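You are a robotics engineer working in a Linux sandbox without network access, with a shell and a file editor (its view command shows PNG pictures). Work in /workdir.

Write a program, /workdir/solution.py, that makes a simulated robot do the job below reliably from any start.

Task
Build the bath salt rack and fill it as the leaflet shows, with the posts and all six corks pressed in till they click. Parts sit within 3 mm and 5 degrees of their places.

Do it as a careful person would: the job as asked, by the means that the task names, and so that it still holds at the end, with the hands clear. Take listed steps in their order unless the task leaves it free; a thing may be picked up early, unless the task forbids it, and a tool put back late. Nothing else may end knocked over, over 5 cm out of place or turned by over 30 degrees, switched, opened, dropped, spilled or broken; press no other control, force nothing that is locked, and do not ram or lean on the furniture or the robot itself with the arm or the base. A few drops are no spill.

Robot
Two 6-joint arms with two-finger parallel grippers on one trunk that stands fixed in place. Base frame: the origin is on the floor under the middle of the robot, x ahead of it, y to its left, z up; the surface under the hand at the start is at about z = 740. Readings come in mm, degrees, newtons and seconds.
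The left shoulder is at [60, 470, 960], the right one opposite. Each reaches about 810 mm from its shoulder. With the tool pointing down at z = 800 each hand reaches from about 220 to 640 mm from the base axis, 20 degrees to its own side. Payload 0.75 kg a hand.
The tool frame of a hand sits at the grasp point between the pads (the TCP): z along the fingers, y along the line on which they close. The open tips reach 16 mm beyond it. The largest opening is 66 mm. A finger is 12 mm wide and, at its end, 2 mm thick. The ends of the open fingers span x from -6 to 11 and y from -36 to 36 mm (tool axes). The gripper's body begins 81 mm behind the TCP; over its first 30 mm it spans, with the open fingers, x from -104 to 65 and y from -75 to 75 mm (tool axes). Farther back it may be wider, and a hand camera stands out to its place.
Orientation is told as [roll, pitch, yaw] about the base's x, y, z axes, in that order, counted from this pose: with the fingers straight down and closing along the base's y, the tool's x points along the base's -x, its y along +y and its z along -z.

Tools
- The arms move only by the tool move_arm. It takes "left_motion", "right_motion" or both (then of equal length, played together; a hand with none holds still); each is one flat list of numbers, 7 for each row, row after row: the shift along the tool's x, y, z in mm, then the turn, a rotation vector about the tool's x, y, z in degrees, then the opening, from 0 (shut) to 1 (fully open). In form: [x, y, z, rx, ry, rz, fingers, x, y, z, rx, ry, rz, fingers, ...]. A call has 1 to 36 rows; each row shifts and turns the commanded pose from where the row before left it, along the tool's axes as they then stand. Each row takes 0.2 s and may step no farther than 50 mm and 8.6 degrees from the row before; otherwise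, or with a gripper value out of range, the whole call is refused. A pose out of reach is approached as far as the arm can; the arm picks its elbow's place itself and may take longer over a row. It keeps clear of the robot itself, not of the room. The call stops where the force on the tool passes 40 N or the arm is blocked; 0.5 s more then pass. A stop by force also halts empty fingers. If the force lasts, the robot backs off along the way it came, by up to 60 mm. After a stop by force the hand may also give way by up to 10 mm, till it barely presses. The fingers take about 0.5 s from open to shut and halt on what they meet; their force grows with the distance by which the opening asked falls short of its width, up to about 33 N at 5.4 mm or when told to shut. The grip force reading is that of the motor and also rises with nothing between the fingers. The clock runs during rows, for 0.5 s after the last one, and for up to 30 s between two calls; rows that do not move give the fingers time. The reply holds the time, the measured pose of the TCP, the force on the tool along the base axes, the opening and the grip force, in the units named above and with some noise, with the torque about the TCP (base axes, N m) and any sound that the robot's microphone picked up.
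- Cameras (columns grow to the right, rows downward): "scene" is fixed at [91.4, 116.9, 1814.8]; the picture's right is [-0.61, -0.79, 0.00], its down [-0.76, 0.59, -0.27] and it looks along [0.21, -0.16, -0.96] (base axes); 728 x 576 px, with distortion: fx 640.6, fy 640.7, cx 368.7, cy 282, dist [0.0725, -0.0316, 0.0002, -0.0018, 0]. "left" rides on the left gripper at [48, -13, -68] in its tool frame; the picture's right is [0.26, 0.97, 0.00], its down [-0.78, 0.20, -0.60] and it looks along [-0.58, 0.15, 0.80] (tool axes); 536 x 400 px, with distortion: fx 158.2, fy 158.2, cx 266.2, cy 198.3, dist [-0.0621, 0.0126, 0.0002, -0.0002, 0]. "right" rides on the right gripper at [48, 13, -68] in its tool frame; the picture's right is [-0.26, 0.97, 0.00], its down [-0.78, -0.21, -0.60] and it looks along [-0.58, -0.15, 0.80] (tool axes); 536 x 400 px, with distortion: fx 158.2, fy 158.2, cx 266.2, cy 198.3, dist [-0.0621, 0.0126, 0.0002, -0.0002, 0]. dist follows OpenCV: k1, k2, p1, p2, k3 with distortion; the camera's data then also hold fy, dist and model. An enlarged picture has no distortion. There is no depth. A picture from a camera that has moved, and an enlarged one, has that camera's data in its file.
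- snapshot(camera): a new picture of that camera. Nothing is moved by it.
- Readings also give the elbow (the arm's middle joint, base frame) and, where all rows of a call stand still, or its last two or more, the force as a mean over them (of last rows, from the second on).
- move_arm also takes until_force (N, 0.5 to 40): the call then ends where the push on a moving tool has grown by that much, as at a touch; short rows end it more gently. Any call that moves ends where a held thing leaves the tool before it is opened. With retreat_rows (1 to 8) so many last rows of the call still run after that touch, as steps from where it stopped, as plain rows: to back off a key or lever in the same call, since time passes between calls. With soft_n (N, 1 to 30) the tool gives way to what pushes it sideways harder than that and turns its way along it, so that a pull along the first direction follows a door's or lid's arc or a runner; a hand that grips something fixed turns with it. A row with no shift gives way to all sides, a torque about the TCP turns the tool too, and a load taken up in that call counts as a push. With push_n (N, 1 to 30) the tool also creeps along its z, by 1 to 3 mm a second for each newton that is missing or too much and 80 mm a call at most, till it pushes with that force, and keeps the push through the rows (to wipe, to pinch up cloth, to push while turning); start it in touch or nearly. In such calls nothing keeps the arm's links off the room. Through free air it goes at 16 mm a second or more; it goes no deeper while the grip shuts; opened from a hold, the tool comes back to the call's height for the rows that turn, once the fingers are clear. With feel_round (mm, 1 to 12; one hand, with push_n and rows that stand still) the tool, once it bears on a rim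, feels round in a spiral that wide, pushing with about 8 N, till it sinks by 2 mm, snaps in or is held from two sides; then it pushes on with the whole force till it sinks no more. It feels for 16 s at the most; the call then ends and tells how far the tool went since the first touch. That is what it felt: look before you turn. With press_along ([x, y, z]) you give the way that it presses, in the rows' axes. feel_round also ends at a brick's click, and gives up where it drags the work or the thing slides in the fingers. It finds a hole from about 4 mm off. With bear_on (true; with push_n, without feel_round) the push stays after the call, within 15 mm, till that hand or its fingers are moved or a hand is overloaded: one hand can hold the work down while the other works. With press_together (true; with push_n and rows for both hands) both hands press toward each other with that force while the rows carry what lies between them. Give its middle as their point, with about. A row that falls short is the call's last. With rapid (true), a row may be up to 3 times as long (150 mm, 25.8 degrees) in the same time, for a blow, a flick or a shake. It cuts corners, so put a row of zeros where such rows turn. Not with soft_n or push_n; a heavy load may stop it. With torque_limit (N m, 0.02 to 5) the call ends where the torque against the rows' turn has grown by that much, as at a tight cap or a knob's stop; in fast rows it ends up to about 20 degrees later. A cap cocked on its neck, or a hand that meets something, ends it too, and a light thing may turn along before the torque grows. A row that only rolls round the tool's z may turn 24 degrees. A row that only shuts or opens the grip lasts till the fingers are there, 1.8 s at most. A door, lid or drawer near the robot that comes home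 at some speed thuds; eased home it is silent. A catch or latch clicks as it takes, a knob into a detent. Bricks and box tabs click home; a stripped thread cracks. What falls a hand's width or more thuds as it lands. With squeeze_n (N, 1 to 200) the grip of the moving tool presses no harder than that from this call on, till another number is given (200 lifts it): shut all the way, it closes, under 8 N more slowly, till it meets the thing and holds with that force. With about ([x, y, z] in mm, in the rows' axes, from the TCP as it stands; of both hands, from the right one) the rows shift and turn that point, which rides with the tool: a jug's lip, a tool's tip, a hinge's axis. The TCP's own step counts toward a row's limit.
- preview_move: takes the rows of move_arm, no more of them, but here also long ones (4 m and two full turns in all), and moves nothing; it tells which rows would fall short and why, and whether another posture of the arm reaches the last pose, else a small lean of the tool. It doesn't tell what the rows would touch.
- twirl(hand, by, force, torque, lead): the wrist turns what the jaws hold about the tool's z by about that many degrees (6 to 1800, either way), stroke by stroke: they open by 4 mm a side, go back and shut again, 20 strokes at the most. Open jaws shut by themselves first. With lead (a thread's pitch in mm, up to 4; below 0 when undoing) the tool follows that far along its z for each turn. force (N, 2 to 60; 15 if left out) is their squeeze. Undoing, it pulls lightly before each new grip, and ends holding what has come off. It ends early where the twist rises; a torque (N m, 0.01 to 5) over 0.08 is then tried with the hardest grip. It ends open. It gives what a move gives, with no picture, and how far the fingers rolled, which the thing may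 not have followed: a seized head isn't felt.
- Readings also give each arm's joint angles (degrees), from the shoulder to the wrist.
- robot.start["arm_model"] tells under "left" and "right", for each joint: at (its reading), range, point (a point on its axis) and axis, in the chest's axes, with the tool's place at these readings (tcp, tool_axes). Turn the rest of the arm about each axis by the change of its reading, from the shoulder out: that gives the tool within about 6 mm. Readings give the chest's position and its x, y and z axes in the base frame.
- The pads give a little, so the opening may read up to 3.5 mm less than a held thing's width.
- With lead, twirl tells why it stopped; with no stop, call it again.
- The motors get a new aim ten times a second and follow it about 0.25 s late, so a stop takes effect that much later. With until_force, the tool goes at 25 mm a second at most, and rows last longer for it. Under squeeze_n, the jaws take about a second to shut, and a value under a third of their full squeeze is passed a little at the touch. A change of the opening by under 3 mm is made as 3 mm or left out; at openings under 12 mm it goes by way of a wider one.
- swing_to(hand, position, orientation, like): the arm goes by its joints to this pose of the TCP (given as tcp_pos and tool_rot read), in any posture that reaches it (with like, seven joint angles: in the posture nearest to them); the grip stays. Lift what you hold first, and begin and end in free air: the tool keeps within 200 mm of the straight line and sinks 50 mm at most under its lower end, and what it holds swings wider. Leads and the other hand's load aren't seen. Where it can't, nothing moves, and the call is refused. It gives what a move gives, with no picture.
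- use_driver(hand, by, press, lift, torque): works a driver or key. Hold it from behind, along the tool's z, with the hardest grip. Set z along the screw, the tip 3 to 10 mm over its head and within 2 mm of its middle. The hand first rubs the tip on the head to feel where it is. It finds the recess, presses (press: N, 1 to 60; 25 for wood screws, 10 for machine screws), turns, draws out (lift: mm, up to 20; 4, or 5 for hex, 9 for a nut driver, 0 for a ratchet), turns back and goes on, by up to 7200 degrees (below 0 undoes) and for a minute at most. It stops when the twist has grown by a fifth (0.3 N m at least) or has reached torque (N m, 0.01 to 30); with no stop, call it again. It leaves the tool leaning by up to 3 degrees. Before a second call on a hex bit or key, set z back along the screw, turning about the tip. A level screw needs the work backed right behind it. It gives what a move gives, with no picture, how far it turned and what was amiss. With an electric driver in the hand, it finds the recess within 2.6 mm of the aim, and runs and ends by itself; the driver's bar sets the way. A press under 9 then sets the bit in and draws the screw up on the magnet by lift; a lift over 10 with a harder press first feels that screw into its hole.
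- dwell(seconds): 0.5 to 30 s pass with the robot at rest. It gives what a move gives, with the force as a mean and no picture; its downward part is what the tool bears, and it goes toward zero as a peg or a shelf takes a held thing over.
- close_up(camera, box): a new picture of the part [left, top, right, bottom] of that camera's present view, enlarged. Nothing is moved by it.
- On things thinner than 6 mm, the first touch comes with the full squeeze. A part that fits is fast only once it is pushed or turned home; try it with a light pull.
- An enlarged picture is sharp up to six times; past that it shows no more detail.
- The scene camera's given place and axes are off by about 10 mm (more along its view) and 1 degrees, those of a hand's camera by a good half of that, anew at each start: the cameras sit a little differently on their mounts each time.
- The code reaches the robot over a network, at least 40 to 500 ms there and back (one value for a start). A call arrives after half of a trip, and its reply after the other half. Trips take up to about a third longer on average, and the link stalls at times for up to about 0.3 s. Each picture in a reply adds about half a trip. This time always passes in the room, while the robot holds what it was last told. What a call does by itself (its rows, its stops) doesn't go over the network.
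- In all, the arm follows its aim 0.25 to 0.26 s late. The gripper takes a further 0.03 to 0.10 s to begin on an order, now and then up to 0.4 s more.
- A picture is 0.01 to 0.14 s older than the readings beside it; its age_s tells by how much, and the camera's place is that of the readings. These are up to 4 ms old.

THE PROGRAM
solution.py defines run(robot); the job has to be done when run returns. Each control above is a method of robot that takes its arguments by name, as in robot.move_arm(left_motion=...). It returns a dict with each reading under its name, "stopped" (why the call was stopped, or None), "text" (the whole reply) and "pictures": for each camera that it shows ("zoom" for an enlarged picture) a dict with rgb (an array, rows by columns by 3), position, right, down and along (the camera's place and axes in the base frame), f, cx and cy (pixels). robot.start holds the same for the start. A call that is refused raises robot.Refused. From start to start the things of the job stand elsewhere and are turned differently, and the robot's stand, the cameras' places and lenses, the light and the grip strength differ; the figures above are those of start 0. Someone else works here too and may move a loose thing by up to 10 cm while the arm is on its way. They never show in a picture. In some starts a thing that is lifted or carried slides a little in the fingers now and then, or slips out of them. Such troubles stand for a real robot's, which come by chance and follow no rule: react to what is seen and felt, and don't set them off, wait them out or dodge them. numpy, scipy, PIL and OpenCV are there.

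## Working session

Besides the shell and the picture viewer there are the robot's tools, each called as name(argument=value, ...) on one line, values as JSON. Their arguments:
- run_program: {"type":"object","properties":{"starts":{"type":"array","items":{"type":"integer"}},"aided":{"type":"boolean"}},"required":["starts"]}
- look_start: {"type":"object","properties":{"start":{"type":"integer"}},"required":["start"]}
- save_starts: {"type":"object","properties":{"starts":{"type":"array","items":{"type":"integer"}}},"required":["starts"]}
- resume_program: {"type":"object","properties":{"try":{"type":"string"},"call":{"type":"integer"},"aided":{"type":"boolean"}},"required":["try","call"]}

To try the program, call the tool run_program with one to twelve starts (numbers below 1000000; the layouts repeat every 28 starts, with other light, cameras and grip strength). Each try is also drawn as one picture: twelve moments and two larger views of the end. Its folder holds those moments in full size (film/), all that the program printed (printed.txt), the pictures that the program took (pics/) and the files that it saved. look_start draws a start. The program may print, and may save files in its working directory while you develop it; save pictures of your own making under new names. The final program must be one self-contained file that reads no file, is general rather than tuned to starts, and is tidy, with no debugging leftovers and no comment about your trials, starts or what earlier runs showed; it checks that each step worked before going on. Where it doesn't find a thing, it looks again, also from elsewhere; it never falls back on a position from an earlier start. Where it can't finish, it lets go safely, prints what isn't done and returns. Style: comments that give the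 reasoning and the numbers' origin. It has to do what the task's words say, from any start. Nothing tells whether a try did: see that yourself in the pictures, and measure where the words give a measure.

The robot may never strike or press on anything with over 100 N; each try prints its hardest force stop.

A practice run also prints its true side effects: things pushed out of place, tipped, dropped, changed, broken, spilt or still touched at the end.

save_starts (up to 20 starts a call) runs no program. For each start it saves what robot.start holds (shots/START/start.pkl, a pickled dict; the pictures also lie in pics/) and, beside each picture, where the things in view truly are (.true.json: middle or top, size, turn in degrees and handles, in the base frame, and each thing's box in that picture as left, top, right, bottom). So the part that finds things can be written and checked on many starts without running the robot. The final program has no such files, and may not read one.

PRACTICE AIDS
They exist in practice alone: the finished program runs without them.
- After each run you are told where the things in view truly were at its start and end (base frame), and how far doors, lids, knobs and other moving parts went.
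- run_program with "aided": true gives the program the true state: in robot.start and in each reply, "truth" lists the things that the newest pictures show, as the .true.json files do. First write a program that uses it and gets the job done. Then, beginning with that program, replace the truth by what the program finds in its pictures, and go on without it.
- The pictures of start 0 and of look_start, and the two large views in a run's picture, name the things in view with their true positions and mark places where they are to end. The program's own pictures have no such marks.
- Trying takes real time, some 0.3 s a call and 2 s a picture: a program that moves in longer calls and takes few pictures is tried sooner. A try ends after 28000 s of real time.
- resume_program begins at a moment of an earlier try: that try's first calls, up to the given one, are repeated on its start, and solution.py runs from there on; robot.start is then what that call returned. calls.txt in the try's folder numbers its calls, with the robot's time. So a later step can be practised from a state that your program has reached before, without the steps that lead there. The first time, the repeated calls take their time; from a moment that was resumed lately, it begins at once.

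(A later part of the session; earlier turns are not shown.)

```bash
cd /workdir && cat src/70_handling.py
```

```text
# ----------------------------------------------------------------------------------------------
# Taking things and putting them in.
# ----------------------------------------------------------------------------------------------
PAD = np.array([PAD_X, 0, 8.0])                 # the point between the pads that a thing's axis goes through
ROOM = 6.0                                      # between each open finger and the thing
LIFT = {'post': 35, 'tube': 50, 'cork': 35, 'rail': 35}         # takes it well clear of its holder
# Where to try for a hole, in mm away from the shoulder and to the left of that.
PECKS = [[(0, 0), (1.5, 0), (-1.5, 0), (0, 1.3), (0, -1.3)],
         [(0, 0), (-2.8, 0), (2.8, 0), (-1.5, 1.8), (-1.5, -1.8), (1.5, -2.2), (1.5, 2.2)]]


def spun(kind, step=15):
    """The turns about its own axis that leave a thing as it is."""
    return [pose(R=turn(angle * Z)) for angle in range(0, 360, 180 if kind == 'rail' else step)]


def grips_for(kind, any_way=False):
    """Ways to hold a thing, the best first: cost, width, and the tool's pose in the thing's frame.

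    A lean of 20 degrees from its axis shows the thing best.  More is needed to reach far or to take
    what lies on its side, and a negative lean has the camera on top.
    """
    grips = []
    for lean in range(-170, 181, 10) if any_way else range(-75, 80, 5):
        cost = 0 if any_way else abs(lean - 20) / 20 if lean >= 0 else 1.5 - lean / 25
        if kind == 'cork':
            # The pads cover the head; drawn back by 3.5 mm they still hold, and keep off what it lies on.
            T = tool_pose((17.5 + 4.5 * np.cos(np.radians(lean))) * Z, 0, lean) @ pose(-PAD)
            grips += [(cost + back / 7, 2 * CORK_R, T @ pose(-back * Z)) for back in (0, 3.5)[:1 + (abs(lean) > 35)]]
        else:
            # Where there is room a tube is held low, so that it may slide a good way without falling.
            width, heights, spin = {'post': (2 * POST_R, [46], 0), 'tube': (2 * TUBE_R, [90, 96, 101], 0),
                                    'rail': (RAIL_SIZE[0], [9], 90)}[kind]
            grips += [(cost + 0.7 * i, width, tool_pose(height * Z, spin, lean) @ pose(-PAD)) for i, height in enumerate(heights)]
    if any_way and kind == 'cork':              # end to end, for one that lies along a wall
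        grips += [(1.5, CORK_LENGTH, tool_pose(12 * Z, 0, 90) @ pose(R=turn(roll * Z)) @ pose(-PAD - 2 * Z))
                  for roll in (90, -90)]
    return sorted(grips, key=lambda grip: grip[0])


class Worker:
    def __init__(self, world):
        self.world = world
        self.attempt, self.failures = None, []      # tool poses: the one being tried, and those that went wrong

    # ---- choosing a grip

    def note_failure(self):
        """Makes the next try at the same spot come from another side, if there is one."""
        if self.attempt is not None:
            self.failures.append(self.attempt)
        self.attempt = None

    def easiest(self, hand, poses, width, rise, thing):
        """Of some tool poses, the one that is easiest to come straight down to, and its cost."""
        poses = [T for T in poses if T[2, 2] < -0.2]
        costs = [hand.awkwardness(T) + max(0, angle_between(T[:3, 2], -Z) - 35) / 40
                 + sum(1.5 for old in self.failures if norm(difference(T, old)) < 22) for T in poses]
        best = np.inf, None
        for i in np.argsort(costs):
            if costs[i] >= best[0]:
                break
            cost, gap = max(costs[i], hand.awkwardness(shifted(poses[i], rise * Z))), 40.0
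            # Brushing what lies right under the tips does no harm, so the lowest test is 3 mm up.
            for up in np.r_[3, 10, np.arange(20, rise + 1, 15)]:
                if gap >= 1.5 and cost < best[0]:
                    gap = min(gap, self.world.clearance(hand, shifted(poses[i], up * Z), width, [thing]) - 0.1 * min(up - 3, 40))
            cost += max(0, 8 - gap) ** 2 / 7
            if gap >= 1.5 and cost < best[0]:
                best = cost, poses[i]
        return best

    def plan(self, hand, thing, seats, any_way=False):
        """The easiest way to move a thing to one of the seats: cost, width, the tool's pose to take it, seat."""
        best, turns = (np.inf, None, None, None), spun(thing.kind)
        for cost, width, grip in grips_for(thing.kind, any_way):
            if cost >= best[0]:
                break
            more, start = self.easiest(hand, [thing.T @ R @ grip for R in turns], width + 2 * ROOM, LIFT[thing.kind] + 15, thing)
            for seat in seats:
                if cost + more + seat.cost < best[0]:
                    last, _ = self.easiest(hand, [seat.T @ R @ grip for R in turns], width + 8, seat.hover, thing)
                    best = min(best, (cost + more + seat.cost + last, width, start, seat), key=lambda way: way[0])
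        trace('plan', thing.name, hand.side, float(best[0]), *([angle_between(-best[2][:3, 2], thing.axis), angle_between(-best[2][:3, 2], Z), heading(best[2][:3, 2]), hand.angles(best[2])] if best[2] is not None else []))
        return best

    # ---- taking

    def check_place(self, hand, thing):
        """Looks whether a thing is where it is thought to be, and measures it there."""
        pictures = self.world.look(hand, thing.on, around(thing, 40))
        tipped = thing.kind == 'cork' and thing.axis[2] < 0.998
        spread = [1.5, 1.5, 0.7, 3, 3, 4] if tipped else [1.5, 1.5, 0.3, 0.5, 0.5, 1.0]
        if not self.world.refine(pictures, thing, spread, axes=np.eye(3)):
            raise Lost(thing)

    def take(self, hand, thing, width, T):
        """Grips a thing with the tool at T, or where the thing turns out to need it, and lifts it."""
        grip, lift = inverse(T) @ thing.T, LIFT[thing.kind]
        pad = apply(inverse(grip), PAD)

        def aim():
            # A round thing's fit may spin it about its axis, which the hand must not follow.
            R = thing.T[:3, :3] @ grip[:3, :3].T if thing.kind == 'rail' else turn_between(T[:3, :3] @ grip[:3, 2], thing.axis) @ T[:3, :3]
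            return pose(thing.T[:3, 3] - R @ grip[:3, 3], R)

        hand.opening, self.attempt = width + 2 * ROOM, T
        self.world.travel(hand, shifted(T, (lift + 10) * Z))
        self.check_place(hand, thing)
        hand.settle(shifted(aim(), 18 * Z), PAD, 2.5)
        hand.settle(aim(), PAD)
        self.check_place(hand, thing)
        trace('  off by', apply(inverse(hand.T) @ aim(), PAD) - PAD)
        if norm(apply(aim(), PAD) - apply(hand.T, PAD)) > 2.5:
            hand.settle(aim(), PAD)
        hand.open_to(0)
        trace('  width', hand.width)
        if not width - 4 < hand.width < width + 1.5:
            hand.open_to(width + 2 * ROOM)
            raise Lost(thing)
        hand.held, hand.grip, hand.span = thing, inverse(hand.T) @ thing.T, width
        hand.origin = Seat(thing.on, inverse(thing.on.T) @ thing.T, {'post': [POST_LOW], 'tube': [26]}.get(thing.kind, []))
        # The pads square the thing up and draw it into their middle.
        axis = hand.grip[:3, 2]
        square = Y * np.sign(axis[1]) if abs(grip[1, 2]) > 0.7 else axis * (1, 0, 1)
        hand.grip = turned_about(turn_between(axis, square), PAD) @ hand.grip
        hand.grip[1, 3] -= apply(hand.grip, pad)[1]
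        self.world.unsettle(thing.on, 0.5, 0.2)
        thing.on = None
        hand.update()
        hand.rise(lift, 30)

    # ---- putting in

    def watch(self, hand, seat, wide=False, touched=False):
        """Measures the seat, and the load in the fingers, which may have slid there, or swung if it was touched."""
        world, thing = self.world, hand.held
        pictures = world.look(hand, seat.base, np.r_[around(thing, 12), apply(seat.T, lattice([(-20, 20)] * 3, 40))], wide)
        record('watch', self, pictures, hand, seat, wide, touched)
        # It can slide along its axis, and swing about the line between the pads.
        along = thing.axis if abs(hand.grip[1, 2]) < 0.7 else hand.T[:3, 2]
        axes, pivot = np.c_[np.cross(hand.T[:3, 1], along), hand.T[:3, 1], along], apply(hand.T, PAD)
        spread = [1.0, 0.4, 1.5, 0.8, {'cork': 5.0, 'post': 2.0}.get(thing.kind, 1.0) * (1 + touched), 0.5]
        slides = (0, -3.5, 3.5, -7, 7, -10.5, -14, -17.5)
        for swings, least in (((0,), 0.62), ((0, 6, -6, 12, -12, 20, -20), 0.4)):
            starts = [np.array([0, 0, slide, 0, swing, 0]) for swing in swings for slide in slides][1:]
            if world.refine(pictures, thing, spread, pivot, axes, starts, least):
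                break
        else:
            raise Trouble(f'the {thing.name} is not seen in the fingers')
        hand.grip = inverse(hand.T) @ thing.T
        if seat.tube:
            world.refine(pictures[-1:], seat.tube, [0.3, 0.3, 0.2, 0.7, 0.7, 0.01], seat.tube.at(0, 0, 20))
        trace('  at', self.offset(hand, seat), thing.axis * 57.3, 'grip', apply(inverse(hand.grip), PAD))

    @staticmethod
    def offset(hand, seat):
        return (hand.held.T - seat.T)[:3, 3]

    @staticmethod
    def over(hand, seat, like, up, aside=(0, 0, 0)):
        """The tool pose nearest to like that holds the load square, that far above its seat."""
        home = seat.T
        R = turn_between(like[:3, :3] @ hand.grip[:3, 2], home[:3, 2]) @ like[:3, :3]
        if hand.held.kind == 'rail':
            R = turn(wrap(heading(home[:, 0]) - heading(R @ hand.grip[:3, 0]), 180) * Z) @ R
        return pose(home[:3, 3] + up * Z + aside - R @ hand.grip[:3, 3], R)

    def approach(self, hand, seat):
        """Brings the load to just above its seat's first mouth.  Returns the tool's pose for the seat."""
        thing, tip = hand.held, hand.grip[:3, 3]
        poses = [seat.T @ R @ inverse(hand.grip) for R in spun(thing.kind, 5)]
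        like = self.easiest(hand, poses, hand.span + 6, seat.hover, thing)[1]
        if like is None:
            raise Stuck(f'the {thing.name} is held so that it does not reach its place')
        self.attempt = like
        if thing.kind == 'rail':
            # Right under the hand the rail would hide the foot.
            beside = [self.over(hand, seat, like, seat.hover + 5, x * seat.T[:3, 0]) for x in (-65, -45, 45, 65)]
            self.world.travel(hand, max(beside, key=lambda T: self.world.in_view(hand, T, seat.base) * (
                hand.awkwardness(T) < np.inf and self.world.clearance(hand, T, hand.span, load=True) > 10)))
            self.watch(hand, seat, wide=True)
            hand.glide(self.over(hand, seat, like, seat.hover - 5))
        else:
            self.world.travel(hand, self.over(hand, seat, like, seat.hover))
            self.watch(hand, seat, wide=True)
            hand.settle(self.over(hand, seat, like, seat.hover - 11), tip, 3.0)
            self.watch(hand, seat)
        return like

    def enter(self, hand, seat, like, mouth, pivot=None):
        """Pecks with the load's end round the hole, whose mouth is that far above the seat, till it drops in.

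        The arm can't be aimed better than to a millimetre or two, and the holes leave less than one.
        Rubbing would not search sideways, as the waist is too soft to overcome the friction.  A flat
        end is leaned by 8 degrees, so that its low edge dips in and leads the rest.  A tube that is
        already through the rail swings about it, at the pivot's height.
        """
        kind = hand.held.kind
        out = unit((seat.T[:3, 3] - hand.link.shoulder) * (1, 1, 0))
        side, lean = np.cross(Z, out), 8 * (kind in ('post', 'cork'))

        def at(up, aside, twist=0.0):
            T = self.over(hand, seat, like, mouth + up, aside if pivot is None else 0 * X)
            if pivot is None:
                return turned_about(turn(twist * Z - lean * side), apply(T, hand.grip[:3, 3])) @ T
            return turned_about(turn_between(-Z, aside - (pivot - mouth) * Z), apply(seat.T, pivot * Z)) @ T

        for round_, pecks in enumerate(PECKS):
            if round_:
                # The pecks may have moved the work or the load, so both are measured again.
                self.world.unsettle(seat.base, 1.0, 0.4)
                hand.glide(self.over(hand, seat, like, max(mouth, offset[2]) + 7), 25, free=False)
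                self.watch(hand, seat, touched=True)
            drift = 0.1 * lean * out
            hand.settle(at(4, drift), hand.grip[:3, 3])
            for i, (a, b) in enumerate(pecks):
                aside, twist = a * out + b * side, (kind == 'rail') * 0.6 * (0, 0, 1, -1)[i % 4]
                hand.peck([at(up, aside + drift, twist) for up in (2, 0, -1.5, -2, -2)], hand.grip[:3, 3])
                offset = self.offset(hand, seat)
                trace('  enter', 5 * round_ + i, offset @ out, offset @ side, offset[2] - mouth, hand.force[2])
                if offset[2] < mouth - 2.5:
                    return True
                if offset[2] > mouth + 3:       # it is not held where it is thought to be
                    break
                drift += 0.4 * np.clip(aside + 0.1 * lean * out - offset, -3, 3) * (1, 1, 0)
        return False

    def sink(self, hand, seat, like, to):
        """Lets the load down till it is that far above its seat."""
        hand.glide(self.over(hand, seat, like, to), 20, free=False)
        trace('  sunk', self.offset(hand, seat), hand.force)

    def press(self, hand, T, point, most):
        """Bears down with a point of the tool, harder and harder, till a click or till it has sunk that far."""
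        spot, lean = apply(T, point), np.zeros(3)
        for force in range(4, 35, 3):
            sunk = apply(hand.T, point) - spot
            if 'snap' in hand.heard or -sunk[2] > most:
                break
            lean -= 0.6 * sunk * (1, 1, 0) * (force > 4)
            hand.bear(shifted(T, sunk[2] * Z + lean), point, force)
            trace('  press', force, apply(hand.T, point) - spot, hand.force, hand.width)
        hand.relax()

    def put(self, hand, seat, press=False):
        """Puts the load in or on a seat, presses it till it clicks if asked, and lets go."""
        thing, hand.heard = hand.held, ''
        like = self.approach(hand, seat)
        try:
            for i, mouth in enumerate(seat.mouths):
                if i:
                    self.sink(hand, seat, like, mouth + 5)
                if not self.enter(hand, seat, like, mouth, seat.mouths[0] - 5 if i else None):
                    raise Trouble(f'the {thing.name} does not find its hole')
        except Trouble:
            self.world.unsettle(seat.base, 2.0, 1.0)
            hand.rise(seat.hover - self.offset(hand, seat)[2], 30)
            raise
        self.sink(hand, seat, like, min(2, self.offset(hand, seat)[2]) if press else 0)
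        if press:
            self.press(hand, self.over(hand, seat, like, 0), hand.grip[:3, 3], 5)
        elif self.offset(hand, seat)[2] > 0.5:
            hand.bear(self.over(hand, seat, like, 0), hand.grip[:3, 3], 2)
            hand.relax()
        hand.held, thing.T, thing.on, seat.part = None, seat.T, seat.base, thing
        seat.clicked = 'snap' in hand.heard
        self.world.unsettle(seat.base, 1.5, 0.6)
        hand.open_to(hand.span + 8)
        hand.rise(45)

    # ---- making sure

    def stands_proud(self, hand, seat):
        """Measures a part in its seat from where the hand is, and returns by how much it is too high."""
        thing = seat.part
        thing.T, thing.on = seat.T, None
        try:
            pictures = self.world.look(hand, seat.base, around(thing, 30), wide=thing.kind == 'rail')
        finally:
            thing.T, thing.on = seat.T, seat.base
        spread = [0.4, 0.4, 2.5, 2.5, 1.0, 0.2] if thing.kind == 'rail' else [0.6, 0.6, 2.5, 1.0, 1.0, 0.01]
        if not self.world.refine(pictures, thing, spread, thing.at(0, 0, 0), starts=[np.r_[up * Z, 0 * Z] for up in (4, 8)]):
            raise Lost(thing)
        ends = [(0, y * (thing.kind == 'rail'), 0) for y in POST_Y]
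        proud = float(np.max(apply(thing.T, ends)[:, 2] - apply(seat.T, ends)[:, 2]))
        trace('PROUD', thing.name, proud, seat.clicked, thing.axis * 57.3)
        return proud

    def press_top(self, hand, seat):
        """Presses a part home with the fingertips: on a cork's top, a post's shoulder or the rail's high end."""
        thing, hand.heard = seat.part, ''
        spots = {'cork': [(0, 0, CORK_LENGTH)], 'post': [(0, 0, POST_HIGH)], 'rail': [(0, y, RAIL_SIZE[2]) for y in (108, -108)]}
        spot = max(apply(thing.T, spots[thing.kind]), key=lambda point: point[2])
        tip, width = np.array([TIP_X[1], 0, TIP_Z]), (2 * PEG_R + 2 * ROOM) * (thing.kind == 'post')
        poses = [tool_pose(spot, azimuth, tilt) @ pose(-tip) for tilt in range(5, 65, 5) for azimuth in range(-90, 91, 15)]
        T = self.easiest(hand, poses, width, 30, thing)[1]
        if T is None:
            raise Trouble(f'the {thing.name} is out of reach')
        hand.opening = width
        self.world.travel(hand, shifted(T, 30 * Z))
        hand.settle(shifted(T, 4 * Z), tip)
        hand.open_to(0)
        hand.glide(shifted(T, -Z), 15, free=False)
        self.press(hand, T, tip, 2 + (thing.T - seat.T)[2, 3] + 10 * (thing.kind == 'rail'))
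        seat.clicked |= 'snap' in hand.heard
        self.world.unsettle(seat.base, 1.5, 0.6)
        if width:
            hand.open_to(width)
        hand.rise(45)
        hand.open_to(40)

    # ---- sliding the foot

    def slide(self, goal, make_way):
        """Pinches the wall between two recesses of the foot and draws it over the table to the goal."""
        world, foot, options = self.world, self.world.the('foot'), []
        for hand in world.hands:
            for y in np.convolve(TUBE_Y, (0.5, 0.5), 'valid'):
                for spin in (0, 180):
                    for lean in range(0, 45, 5):
                        # The tips' lower corners go 5.5 mm down into the recesses, which are 8 deep.
                        tips = (0, y, FOOT_SIZE[2] - 5.5 + 4.9 * np.sin(np.radians(lean)))
                        grip = tool_pose(tips, spin, lean) @ pose((-PAD_X, 0, -TIP_Z))
                        cost = max(hand.awkwardness(shifted(T @ grip, up * Z)) for T in (foot.T, goal) for up in (0, 40))
                        options.append((cost + abs(y) / 72 + abs(lean - 10) / 15, hand, grip))
        for cost, hand, grip in sorted(options, key=lambda option: option[0]):
            if cost == np.inf:
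                raise Trouble('the foot is out of reach')
            if min(world.clearance(hand, foot.T @ grip, 28, [foot]), world.clearance(hand, goal @ grip, 28, world.family(foot))) > 5:
                break
        make_way(hand)
        hand.opening, tips = 27, (PAD_X, 0, TIP_Z)
        world.travel(hand, shifted(foot.T @ grip, 45 * Z))
        for up in (12, 0):
            if not world.locate(hand, [hand.picture()], foot):
                raise Lost(foot)
            hand.settle(shifted(foot.T @ grip, up * Z), tips, 1.5)
        hand.open_to(0)
        trace('slide', hand.side, cost, hand.width)
        if 7 < hand.width < 14:
            grip, aim = inverse(foot.T) @ hand.T, goal
            hand.glide(aim @ grip, free=False)
            # The soft arm lags behind its aim by the foot's drag, so the aim is moved on by what is missing.
            for _ in range(4):
                miss = difference(goal, hand.T @ inverse(grip)) * (1, 1, 0, 0, 0, 1)
                trace('  miss', miss)
                if norm(miss[:2]) < 3 and abs(miss[5]) < 1.5:
                    break
                aim = nudged(aim, 0.6 * miss)
                hand.tremble(hand.angles(aim @ grip))
            now = hand.T @ inverse(grip)
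            world.put(foot, flat_pose(now[0, 3], now[1, 3], heading(now[:, 0])))
            hand.relax()
        hand.open_to(24)
        hand.rise(60)
        world.unsettle(foot, 3, 2)
        if not world.locate(hand, [hand.picture()], foot):
            raise Lost(foot)
```

```bash
cd /workdir && cat src/50_hand.py src/45_gripper.py src/40_kin.py
```

```text
class Trouble(Exception):
    """A step did not work out; whoever catches this looks again and tries anew."""


class Lost(Trouble):
    def __init__(self, thing):
        super().__init__(f'the {thing.name} is not where it was')
        self.thing = thing


class Stuck(Trouble):
    """The load has to be put down and taken anew."""


class Hand:
    """One arm with its gripper and camera.  Poses are true ones: the readings, put right by the errors."""
    STIFFNESS = np.radians([43, 265, 227, 10.4, 37, 10.4]) * 1000   # N mm a degree: this arm type's servo gains
    PACE = np.array([6, 6, 7, 14, 10, 14])                          # most degrees a row, in free air
    MOST_STRETCH = 597.0                                            # shoulder to wrist; straight at 606

    def __init__(self, robot, side):
        self.robot, self.side = robot, side
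        self.sign = 1 if side == 'left' else -1
        self.link = Linkage(robot.start['arm_model'][side], np.array(robot.start['chest position']))
        self.errors = np.zeros(18)              # of the joints' zeros, of the shoulder's pose, and what is left
        self.trim = np.zeros(6)                 # how far each joint has lately had to be aimed off
        self.held, self.grip = None, None       # a thing, and its pose in the tool frame
        self.span, self.origin = 0.0, None      # its width there, and the seat that it came from
        self.heard = ''
        self._read(robot.start)
        self.command, self.opening = self.reading.copy(), FULL_OPENING
        self.lens = Picture(robot.start['pictures'][side])
        self.mount = self.given_mount = inverse(self.reading) @ self.lens.T
        self.body = np.concatenate([lattice(part, 16) for part in BODY_PARTS]
                                   + [lattice(CAMERA_BOX, 13) + self.mount[1, 3] * Y])

    # ---- where the hand is

    def _read(self, reply):
        roll, pitch, yaw = reply[self.side + '_tool_rot']
        self.width = reply[self.side + '_gripper_width']
        self.force = np.array(reply[self.side + '_ft_force'])
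        self.update(pose(reply[self.side + '_tcp_pos'], turn(yaw * Z) @ turn(pitch * Y) @ turn(roll * X) @ FINGERS_DOWN))

    def update(self, reading=None):
        self.reading = self.reading if reading is None else reading
        self.base = nudged(pose(self.link.shoulder), self.errors[6:12]) @ pose(-self.link.shoulder)
        self.q = self.link.angles(self.reading)
        self.T = self.pose_at(self.q)
        if self.held:
            self.held.T = self.T @ self.grip

    def pose_at(self, q):
        return nudged(self.base @ self.link.forward(q + self.errors[:6]), self.errors[12:])

    def _as_built(self, T):
        return inverse(self.base) @ nudged(T, -self.errors[12:])

    def angles(self, T):
        return self.link.angles(self._as_built(T)) - self.errors[:6]

    def sensitivity(self):
        """How the tool shifts and turns with each of the errors."""
        J, base = self.link.jacobian(self.q), np.eye(6)
        base[:3, 3:] = np.radians(np.cross(np.eye(3), self.T[:3, 3] - self.link.shoulder)).T
        return np.c_[np.r_[np.radians(J[:3]), J[3:]], base, np.eye(6)]

    def spare_reach(self, T):
        return self.MOST_STRETCH - self.link.stretch(self._as_built(T))

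    def drawn_in(self, T):
        """T, moved toward the shoulder if it is out of reach."""
        wrist = apply(T, -self.link.hand * Z)
        return shifted(T, unit(wrist - self.link.shoulder) * min(0, self.spare_reach(T) - 4))

    def awkwardness(self, T):
        """0 for an easy posture; infinite out of reach, near a joint's end, or with the wrist straight."""
        spare = self.spare_reach(T)
        if not 0 < spare < 370:
            return np.inf
        q = self.angles(T)
        if np.any(q < self.link.limits[:, 0] + 10) or np.any(q > self.link.limits[:, 1] - 10) or q[4] < 16:
            return np.inf
        return (max(0, 12 - spare) / 8 + max(0, 35 - q[4]) / 10 + max(0, abs(q[3]) - 45) / 60
                + max(0, abs(q[5]) - 100) / 100)

    # ---- moving

    def _play(self, commands):
        """Sends commanded poses, one a row, and raises Trouble if the arm stops early."""
        rows, last = [], self.command
        for T in commands:
            step = inverse(last) @ T
            shift, spin = step[:3, 3], turn_of(step)
            n = int(max(norm(shift) / 48, norm(spin) / 8.3)) + 1
            rows += [[*(turn(-spin * i / n) @ shift / n), *(spin / n), self.opening / FULL_OPENING] for i in range(n)]
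            last = T
        self.command, sent = last, self.command
        for first in range(0, len(rows), 36):
            flat = [float(v) for row in rows[first:first + 36] for v in row]
            try:
                reply = self.robot.move_arm(**{self.side + '_motion': flat})
            except self.robot.Refused as refusal:
                self.command = sent
                raise Trouble(f'the {self.side} arm refused: {refusal}')
            for row in rows[first:first + 36]:
                sent = sent @ pose(row[:3], turn(row[3:6]))
            self._read(reply)
            self.heard += ' '.join(line for line in reply['text'].splitlines() if line.startswith('heard'))
            if reply['stopped'] or 'commanded pose is now' in reply['text']:
                self.command = self.reading.copy()
                raise Trouble(f"the {self.side} arm stopped: {reply['stopped'] or 'a row fell short'}")

    # The next two were measured by coming to a dozen postures from both sides.  Only the shoulder's
    # figures change much: they grow with the lever of the gripper's weight.

    def _lever(self, q):
        return norm((apply(self.link.forward(q), -110 * Z) - self.link.shoulder)[:2])

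    def friction(self, q):
        """The degrees by which each joint trails its aim."""
        return np.array([0.12, 0.05 + 0.0015 * self._lever(q), 0.35, 0.2, 0.2, 0.15])

    def sag(self, q):
        """The degrees by which each joint must be aimed off to come to rest at q."""
        return np.array([0, 0.95 - 0.0029 * self._lever(q), -0.15, 0.4, -0.15, -0.2]) + self.trim

    def give(self, q, point, force):
        """The degrees by which each joint must be aimed off to bear with a force (N) at a point of the tool.

        Aiming the tool straight on instead would push sideways too, since the arm is softer some ways.
        """
        return self.link.jacobian(q, apply(self.link.forward(q), point))[:3].T @ force / self.STIFFNESS

    def aim(self, aims):
        """Plays joint aims, one set a row, with the sag on top."""
        self._play([self.link.forward(q + self.sag(q)) for q in aims])

    def _leads(self, path):
        """For each row, what friction takes from each joint, going by the way that it last moved."""
        last, way, leads = self.q, np.zeros(6), []
        for q in path:
            moves = np.abs(q - last) > 0.08
            way, last = np.where(moves, np.sign(q - last), way), np.where(moves, q, last)
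            leads.append(way * self.friction(q))
        return np.array(leads)

    def run(self, path, free=True):
        """Follows joint angles, one set a row.  In free air the miss at the end goes into the trim."""
        aims = list(path + self._leads(path))
        # At the end the lead is taken back, so that nothing creeps while a picture is taken.
        self.aim(aims + [aims[-1]] * 2 + [path[-1]])
        if free:
            self.trim += 0.4 * np.clip(path[-1] - self.q, -1, 1)

    def line(self, start, end, speed):
        """The joint angles of a straight way, at that many mm a second."""
        step = difference(end, start)
        n = int(max(norm(step[:3]), 3 * norm(step[3:])) / (0.2 * speed)) + 1
        return [self.angles(nudged(start, step * (i + 1) / n)) for i in range(n)]

    def swing(self, start, end):
        """The joint angles of a way that is straight for the joints, and eased at both ends."""
        a, b = self.angles(start), self.angles(end)
        n = int(np.max(np.abs(b - a) / self.PACE) * np.pi / 2) + 2
        return [a + (b - a) * (1 - np.cos(np.pi * (i + 1) / n)) / 2 for i in range(n)]

    def glide(self, T, speed=50.0, free=True):
        self.run(self.line(self.T, T, speed), free)

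    def tremble(self, q):
        """Stays at q with a dying tremor that breaks the joints' friction, so that none sticks short."""
        self.aim([q + size * self.friction(q) for size in np.linspace(2.0, 0.8, 8) * (-1) ** np.arange(8)] + [q])

    def settle(self, T, points, within=1.5):
        """Goes to T and corrects until the points (tool frame) are that near their aims."""
        trim = self.trim.copy()
        if norm(difference(T, self.T)[:3]) > 4:
            self.glide(T)
        q = self.angles(T)
        for i in range(5):
            miss = apply(T, points) - apply(self.T, points)
            trace('    settle', miss.ravel(), difference(T, self.T)[3:], self.trim)
            if np.linalg.norm(miss * (1, 1, 0.7), axis=-1).max() < within:
                return
            if i and np.min(miss[..., 2]) < -4.5:       # in free air one tremor leaves 3 mm at the most
                self.trim = trim
                self.relax()
                raise Trouble(f'the {self.side} hand rests on something')
            self.tremble(q)
            self.trim += 0.5 * np.clip(q - self.q, -1, 1)
        trace('    settle', (apply(T, points) - apply(self.T, points)).ravel(), 'gave up')

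    def peck(self, poses, point):
        """Goes through five poses, and at the last three a point of the tool bears down with 3 N."""
        path = [self.angles(T) for T in poses]
        self.aim([q + lead + self.give(q, point, -force * Z)
                  for q, lead, force in zip(path, self._leads(path), (0, 0, 2, 3, 3))])

    def bear(self, T, point, force):
        """Stays at T and lets the push of a point of the tool grow to that force (N), straight down."""
        q = self.angles(T)
        give = self.give(q, point, -force * Z)
        now = self.link.angles(self.command) - self.sag(q)
        goal = q + give + np.clip(give, -self.friction(q), self.friction(q))
        self.aim([now + (goal - now) * share for share in (0.35, 0.7, 1, 1)])

    def relax(self):
        """Takes the load off the joints where they stand."""
        self.aim([self.q] * 2)

    def rise(self, by, speed=50.0):
        self.glide(self.drawn_in(shifted(self.T, by * Z)), speed, free=False)

    def open_to(self, opening):
        self.opening = float(np.clip(opening, 0, FULL_OPENING))
        self._play([self.command] * 3)

    # ---- looking

    def picture(self, around=None):
        """A new picture; enlarged, if points are given, so that it just holds them."""
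        if around is None:
            data = self.robot.snapshot(camera=self.side)['pictures'][self.side]
        else:
            self.lens.T, size = self.T @ self.mount, self.lens.size
            pixels = np.clip(self.lens.project(around), 0, size)
            low, high = pixels.min(axis=0), pixels.max(axis=0)
            half = size / 2 * np.clip(np.max((high - low + 12) / size), 1 / 5, 0.6)
            middle = np.clip((low + high) / 2, half, size - half)
            box = [int(v) for v in np.r_[middle - half, middle + half]]
            data = self.robot.close_up(camera=self.side, box=box)['pictures']['zoom']
        picture = Picture(data)
        self.update(picture.T @ inverse(self.given_mount))
        picture.T = self.T @ self.mount
        picture.blind = finger_mask(picture, self.T, self.width, 1.5)
        return picture

    def calibrate_camera(self):
        """The camera sits up to 12 mm off its given place.  Its view of the open fingers tells where."""
        tips = np.concatenate([finger_points([(0, 0, 24), (16, 14, -20), (-18, 0, -25)], self.width, s) for s in (1, -1)])
        pictures = [self.picture(), self.picture(apply(self.T, tips))]
        for picture in pictures:
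            picture.T, picture.blind = self.given_mount, 0 * picture.blind
        spread = np.diag([4.5, 4.5, 4.5, 0.35, 0.35, 0.35])
        fit = max((Fit(pictures, [finger_outline(self.width)], [], self.given_mount[:3, 3], spread) for _ in range(5)),
                  key=lambda fit: fit.match)
        trace('mount', self.side, fit.match, fit.spread @ fit.state)
        if fit.match > 0.65:
            self.mount = inverse(fit.move) @ self.given_mount
        return fit.match > 0.65


# The gripper in its tool frame.  The fingers were triangulated in the hand cameras' pictures; y counts
# from a finger's pad.  The other parts are boxes (x, y, z ranges) round what the scene camera shows.
FULL_OPENING = 66.0
TIP_Z, TIP_X = 16.3, (-2.2, 7.6)
PAD_X = sum(TIP_X) / 2
FINGER_PARTS = [
    [(x, y, TIP_Z) for x in TIP_X for y in (0, 2.1)] + [(x, y, -40) for x in (-23, 19) for y in (5, 26.5)],
    [(x, y, z) for x, z in ((19, -40), (26, -47), (26, -57), (17, -81), (-23, -40), (-27, -54), (-22, -81))
     for y in (6, 27)]]
FINGER_EDGES = [((TIP_X[1], 0, TIP_Z), (TIP_X[0], 0, TIP_Z)), ((TIP_X[0], 0, TIP_Z), (-23.5, 6, -42.7)),
                ((TIP_X[1], 2.1, TIP_Z), (18.2, 24.6, -35.7))]
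BODY_PARTS = [((-38, 30), (-75, 75), (-112, -81)),       # the fingers' slide
              ((-32, 32), (-32, 32), (-230, -112)),      # motor and wrist
              ((-106, -32), (-28, 28), (-160, -81))]     # the bracket opposite the camera
CAMERA_BOX = ((42, 68), (-12, 12), (-90, -62))           # y from the camera's own place


def finger_points(points, width, side):
    points = np.array(points, float)
    points[..., 1] = side * (points[..., 1] + width / 2)
    return points


def finger_outline(width):
    """The fingers' edges that stand out against the background, as a thing that can be fitted."""
    shape = Shape()
    for side in (1, -1):
        for a, b in finger_points(FINGER_EDGES, width, side):
            shape.line(a, b, X - Z, X - Z)
    return Thing('fingers', np.eye(4), shape=shape)


def finger_mask(picture, tool, width, margin):
    """1 for the pixels whose rays meet a finger that is grown by the margin."""
    step = 4
    columns, rows = [np.arange(step / 2 - 0.5, n, step) for n in picture.size]
    rays = picture.rays(np.stack(np.meshgrid(columns, rows), axis=-1)) @ tool[:3, :3]
    eye, mask = apply(inverse(tool), picture.eye), np.zeros(len(rays), bool)
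    for side in (1, -1):
        for part in FINGER_PARTS:
            planes = ConvexHull(finger_points(part, width, side)).equations
            closing = rays @ planes[:, :3].T
            t = (margin - planes[:, 3] - planes[:, :3] @ eye) / np.where(closing == 0, 1e-9, closing)
            enter, leave = np.where(closing < 0, t, 0).max(axis=1), np.where(closing >= 0, t, np.inf).min(axis=1)
            mask |= np.maximum(enter, 0) < leave
    return cv2.resize(mask.reshape(len(rows), -1).astype(np.float32), tuple(picture.size))


def finger_cloud():
    """Points on the outside of a finger, closer together toward its tip."""
    points = []
    for z in (TIP_Z, 13, 9, 5, 0, -6, -13, -21, -30, -40):
        s = (TIP_Z - z) / (TIP_Z + 40)
        low, high = np.array([TIP_X[0], 0]) + s * np.array([-21, 5]), np.array([TIP_X[1], 2.1]) + s * np.array([11.5, 24.4])
        points += [(x, y, z) for x in np.linspace(low[0], high[0], 3) for y in (low[1], high[1])]
    return np.r_[points, lattice(((-27, 26), (6, 27), (-81, -50)), 18)]


FINGER_CLOUD = finger_cloud()


# ----------------------------------------------------------------------------------------------
# The arms: waist, shoulder and elbow, then a wrist whose three axes meet in one point.
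# ----------------------------------------------------------------------------------------------
class Linkage:
    """Kinematics of an arm.  Both arms' angles count the same way here: right-handed about +z or +y."""
    CRANK = np.degrees(np.arctan2(60, 300))     # the elbow sits 60 mm ahead of the upper arm's 300 mm line

    def __init__(self, model, chest):
        points = np.array(model['point'])
        self.shoulder = points[1] + chest
        self.upper, self.fore = norm(points[3] - points[1]), norm(points[5] - points[3])
        self.hand = norm(np.array(model['tcp']) - points[5])
        self.limits = np.delete(np.array(model['range']), 2, axis=0)    # the third joint is a dummy

    def frames(self, q):
        """The tool's pose, and a point and an axis for each joint."""
        waist = turn(q[0] * Z)
        elbow = self.shoulder + waist @ turn((q[1] + self.CRANK) * Y) @ Z * self.upper
        fore = waist @ turn((q[1] + q[2]) * Y)
        wrist = elbow + fore[:, 2] * self.fore
        rolled = fore @ turn(q[3] * Z)
        R = rolled @ turn(q[4] * Y) @ turn(q[5] * Z)
        return (pose(wrist + R[:, 2] * self.hand, R), np.array([self.shoulder] * 2 + [elbow] + [wrist] * 3),
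                np.array([Z, waist[:, 1], waist[:, 1], fore[:, 2], rolled[:, 1], R[:, 2]]))

    def forward(self, q):
        return self.frames(q)[0]

    def jacobian(self, q, point=None):
        """Motion of the point (mm) and turn of the tool (radians) for each radian of each joint."""
        T, points, axes = self.frames(q)
        return np.r_[np.cross(axes, (T[:3, 3] if point is None else point) - points).T, axes.T]

    def stretch(self, T):
        return norm(T[:3, 3] - T[:3, 2] * self.hand - self.shoulder)

    def angles(self, T):
        """The joint angles for a tool pose, elbow up; beyond its reach the arm just points there."""
        wrist = T[:3, 3] - T[:3, 2] * self.hand - self.shoulder
        d = min(norm(wrist), self.upper + self.fore - 0.1)
        rise = np.degrees(np.arccos((self.upper ** 2 + d ** 2 - self.fore ** 2) / (2 * self.upper * d)))
        drop = np.degrees(np.arccos((self.fore ** 2 + d ** 2 - self.upper ** 2) / (2 * self.fore * d)))
        lean = angle_between(Z, wrist)
        M = (turn(heading(wrist) * Z) @ turn((lean + drop) * Y)).T @ T[:3, :3]
        return np.array([heading(wrist), lean - rise - self.CRANK, rise + drop + self.CRANK,
                         heading(M[:, 2]), angle_between(Z, M[:, 2]), heading((-M[2, 0], M[2, 1]))])
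```

```bash
cd /workdir && cat src/60_world.py 
```

```text
# ----------------------------------------------------------------------------------------------
# What is known of the table.
# ----------------------------------------------------------------------------------------------
class World:
    """The things, and one Kalman filter for the arms' errors and the places of the three big things.

    The big things lie flat on the table, so every sight of one also tells the camera's tilt and height.
    """
    # The task gives a hand's error as some millimetres and 2 to 6 degrees.  Fits from many postures put
    # the degrees in the wrist's zeros and the millimetres in the shoulder's place, and leave about 1 mm.
    ARM_DOUBT = np.array([0.5, 0.4, 0.4, 2.2, 2.2, 2.2] + [7, 7, 3, 0.2, 0.2, 0] + [1.0, 1.0, 1.0, 0.25, 0.25, 0.2])

    def __init__(self, robot):
        self.hands = [Hand(robot, 'left'), Hand(robot, 'right')]
        self.left, self.right = self.hands
        self.things = []
        self.edge = None                        # the table's front edge, as a pose on the cork board
        self.covariance = np.diag(np.r_[self.ARM_DOUBT, self.ARM_DOUBT, np.zeros(9)] ** 2)
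        self.last_look = {hand: hand.reading for hand in self.hands}

    def all(self, kind):
        return [thing for thing in self.things if thing.kind == kind]

    def the(self, kind):
        return next(iter(self.all(kind)), None)

    def family(self, base):
        return [thing for thing in self.things if thing is base or thing.on is base]

    def besides(self, things):
        return [thing for thing in self.things if thing not in things]

    def _slots(self, owner):
        if owner in self.hands:
            return 18 * self.hands.index(owner) + np.arange(18)
        return 36 + 3 * ON_TABLE.index(owner.kind) + np.arange(3)

    def put(self, base, T):
        move = T @ inverse(base.T)
        for thing in self.family(base):
            thing.T = move @ thing.T

    def unsettle(self, base, mm, degrees):
        """Notes that a big thing may have been shifted and turned by about so much."""
        slots = self._slots(base)
        self.covariance[slots, slots] += np.array([mm, mm, degrees]) ** 2

    def _forget_posture(self, hand):
        """The last six errors hold only near the posture in which they were seen."""
        travel = difference(hand.reading, self.last_look[hand])
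        self.last_look[hand] = hand.reading
        keep, slots = np.exp(-0.02 - norm(travel[:3]) / 300 - norm(travel[3:]) / 60), self._slots(hand)[12:]
        self.covariance[slots] *= keep
        self.covariance[:, slots] *= keep
        self.covariance[slots, slots] += (1 - keep ** 2) * self.ARM_DOUBT[12:] ** 2
        return (keep - 1) * hand.errors[12:]

    def _sight(self, hand, base):
        """How a big thing shifts and turns in the hand's view, about the tool, with each of the errors."""
        A = np.zeros((6, len(self.covariance)))
        A[:, self._slots(hand)] = -hand.sensitivity()
        A[:, self._slots(base)] = np.c_[np.eye(6)[:, :2], np.r_[np.radians(np.cross(Z, (hand.T - base.T)[:3, 3])), Z]]
        return A

    def spotted(self, hand, base, T):
        """Puts a big thing where a search by colour saw it, which is good to 7 mm and 3 degrees in the hand's view."""
        self.put(base, T)
        slots = self._slots(base)
        self.covariance[slots], self.covariance[:, slots] = 0, 0
        self.unsettle(base, 60, 12)
        ray = base.T[:3, 3] - hand.T[:3, 3]
        across = np.cross(unit(ray), [X, Y])
        H = np.r_[np.c_[across, np.radians(np.cross(ray, across))], [np.r_[0 * Z, Z]]] @ self._sight(hand, base)
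        HP = H @ self.covariance
        self.covariance -= HP.T @ np.linalg.solve(HP @ H.T + np.diag([7.0, 7.0, 3.0]) ** 2, HP)

    def locate(self, hand, pictures, base, least=0.5):
        """Fits a big thing, with all that sits on it, and shares the surprise between it and the arm."""
        self._correct(hand, pictures, np.r_[np.zeros(12), self._forget_posture(hand)])
        seen_from, pivot, A = hand.T, hand.T[:3, 3], self._sight(hand, base)
        family, before, best, covariance = self.family(base), base.T, None, self.covariance
        # If it isn't where it was left, it was pushed: the arm's errors don't jump.
        for mm, degrees in ((0, 0), (2.5, 1), (7, 3)):
            wider = covariance.copy()
            wider[self._slots(base), self._slots(base)] += np.array([mm, mm, degrees]) ** 2
            fit = Fit(pictures, family, self.besides(family), pivot, np.linalg.cholesky(A @ wider @ A.T))
            self.put(base, before)
            if fit.count > 30 and fit.match > (best.match + 0.04 if best else least):
                best, self.covariance = fit, wider
            if best and best.match > 0.72:
                break
        if best and base.kind == 'foot' and (pictures[0].whole or norm(best.spread[:2]) > 5):
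            best = self._against_neighbours(best, base)
        trace('  locate', hand.side, base.name, round((best or fit).match, 2), int(fit.count), best and best.spread @ best.state, best and np.linalg.norm(best.spread, axis=1))
        if best is None:
            show(pictures[-1], family, self.besides(family), 'lost')
            return False
        S = A @ self.covariance @ A.T
        gain = self.covariance @ A.T @ np.linalg.inv(S)
        change = gain @ best.spread @ best.state
        self.covariance += gain @ (best.doubt - S) @ gain.T
        for big in self.things:
            if big.kind in ON_TABLE:
                dx, dy, dyaw = change[self._slots(big)]
                self.put(big, flat_pose(big.T[0, 3] + dx, big.T[1, 3] + dy, heading(big.T[:, 0]) + dyaw))
        for each in self.hands:
            self._correct(each, pictures if each is hand else [], change[self._slots(each)])
        # The filter is linear; what it leaves over is taken up here, so that the camera sees the thing as fitted.
        exact = base.T @ inverse(best.move @ before) @ seen_from
        self._correct(hand, pictures, np.r_[np.zeros(12), difference(exact, hand.T)])
        show(pictures[-1], family, self.besides(family), base.kind)
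        return True

    def _against_neighbours(self, fit, foot):
        """The rack's holes repeat, so a fit may be one off.  Returns the right one, or None if that is too far."""
        before = foot.T
        for way in (PITCH, -PITCH):
            start = shifted(fit.move, way * before[:3, 1])
            self.put(foot, start @ before)
            rival = Fit(fit.pictures, fit.things, fit.others, fit.pivot, fit.spread)
            self.put(foot, before)
            trace('    rival', fit.match, rival.match, rival.count)
            if rival.count > 30 and rival.match > fit.match + 0.03:
                rival.move = rival.move @ start
                rival.state = np.linalg.solve(fit.spread, difference(rival.move @ pose(fit.pivot), pose(fit.pivot)))
                return rival if norm(rival.state) < 5 else None
        return fit

    def look(self, hand, base, points, wide=False):
        """Takes an enlarged picture of some points and measures a big thing by it, or else by a whole one."""
        pictures = [hand.picture(points)]
        if wide or not self.locate(hand, pictures, base):
            pictures.insert(0, hand.picture())
            if not self.locate(hand, pictures, base):
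                raise Lost(base)
        return pictures

    def in_view(self, hand, T, base):
        """How many of a big thing's edge points the camera would see past the load, with the tool at T."""
        lens = hand.lens
        lens.T = T @ hand.mount
        lens.blind = finger_mask(lens, T, hand.width, 1.5)
        return Edges(lens, self.family(base), [Thing(hand.held.kind, T @ hand.grip)]).weight.sum()

    @staticmethod
    def _correct(hand, pictures, change):
        before = hand.T
        hand.errors += change
        hand.update()
        for picture in pictures:
            picture.T = hand.T @ inverse(before) @ picture.T

    def refine(self, pictures, thing, spread, pivot=None, axes=None, starts=(), least=0.45):
        """Fits one small thing; spread is along the axes, by default its own.  A poor fit leaves it where it was.

        starts: steps along those axes from which it is tried as well.  They count only if they fit clearly better.
        """
        before, best = thing.T, (-1.0, None, None)
        axes = np.kron(np.eye(2), thing.T[:3, :3] if axes is None else axes)
        pivot = thing.middle if pivot is None else pivot
        for step in [np.zeros(6)] * 2 + list(starts):
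            thing.T = nudged(pose(pivot), axes @ step) @ pose(-pivot) @ before
            fit = Fit(pictures, [thing], self.besides([thing]), pivot, axes * spread)
            best = max(best, (fit.match * (fit.count > 12) - 0.07 * np.any(step), thing.T, fit), key=lambda trial: trial[0])
            if best[0] > 0.8:
                break
        thing.T = best[1]
        trace('  refine', thing.name, round(best[2].match, 2), int(best[2].count), axes.T @ difference(thing.T @ inverse(before) @ pose(pivot), pose(pivot)), np.sqrt(np.diag(best[2].doubt)))
        show(pictures[-1], [thing], self.besides([thing]), thing.kind)
        thing.T = best[1] if best[0] > least else before
        return best[0] > least

    # ---- room to move

    def on_table(self, points):
        """How far points lie within the table's front edge."""
        return apply(inverse(self.the('cork board').T @ self.edge), points)[..., 0]

    def room_behind(self, points):
        """How far points are from the strangers behind the boards, which are kept clear of as a whole.

        The leaflet starts 2 cm behind the boards and leans back by 30 degrees; beside it, past the
        cork board, stand things up to 16 cm high, a hand's width back.
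        """
        board = self.the('cork board')
        if board is None or board.T[2, 3] < 0:
            return points[:, 2] - TABLE_Z - 165
        x = points[:, 0] - board.T[0, 3] - 100
        y, z = points[:, 1] - board.T[1, 3], points[:, 2] - TABLE_Z
        return np.minimum(np.maximum(0.87 * (15 - x) + 0.5 * z, 75 - y), np.maximum(60 - x, z - 165))

    def clearance(self, hand, T, width, skip=(), load=False):
        """The least gap between the gripper at T (with its load, if asked) and anything else, up to 40 mm."""
        parts = [finger_points(FINGER_CLOUD, width, side) for side in (1, -1)]
        if load and hand.held:
            parts.append(apply(hand.grip, hand.held.shape.fixed[::4, 0]))
        points = apply(T, np.concatenate(parts + [hand.body]))
        gaps = np.minimum(points[:, 2] - TABLE_Z, self.room_behind(points))
        for thing in self.things:
            if thing is not hand.held and thing not in skip:
                near = np.sum((points - thing.middle) ** 2, axis=1) < (thing.shape.radius + 45) ** 2
                if near.any():
                    gaps[near] = np.minimum(gaps[near], thing.shape.distance(apply(inverse(thing.T), points[near])))
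        gaps[-len(hand.body):] -= 6                 # the body is known less well than the fingers
        return min(40.0, float(gaps.min()))

    def travel(self, hand, T):
        """Goes to T by the lowest way that keeps 25 mm clear, or as clear as its ends are."""
        start, width = hand.T, max(hand.width, hand.opening)
        ends = [self.clearance(hand, end, width, load=True) for end in (start, T)]
        best = None
        for up, down in sorted(((a, b) for a in (0, 40, 80, 130, 190) for b in (0, 40, 80, 130, 190)), key=sum):
            high = [hand.drawn_in(shifted(end, rise * Z)) if rise else end for end, rise in ((start, up), (T, down))]
            legs = [hand.line(start, high[0], 120) if up else [], hand.swing(*high),
                    hand.line(high[1], T, 120) if down else []]
            path, short = sum(legs, []), 0.0
            if min(q[4] for q in path) < min(10, hand.q[4] - 2) or np.abs(np.diff([hand.q] + path, axis=0)).max() > 30:
                continue
            for q in path:
                at = hand.pose_at(q)
                # The faster the arm, the more it cuts corners; near the ends it is slow.
                need = min([25.0] + [gap - 1 + 0.25 * norm(at[:2, 3] - end[:2, 3]) for gap, end in zip(ends, (start, T))])
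                short = max(short, need - self.clearance(hand, at, width, load=True))
                if best and short >= best[0]:
                    break
            if best is None or short < best[0]:
                best = short, path, up, down
            if short <= 0:
                break
        if best is None or best[0] > 12:
            raise Trouble(f'the {hand.side} arm has no free way')
        trace(' travel', hand.side, T[:3, 3], best[0], best[2:], len(best[1]), hand.angles(T),
              hand.held and max(angle_between((hand.pose_at(q) @ hand.grip)[:3, 2], Z) for q in best[1]))
        hand.run(best[1])
```

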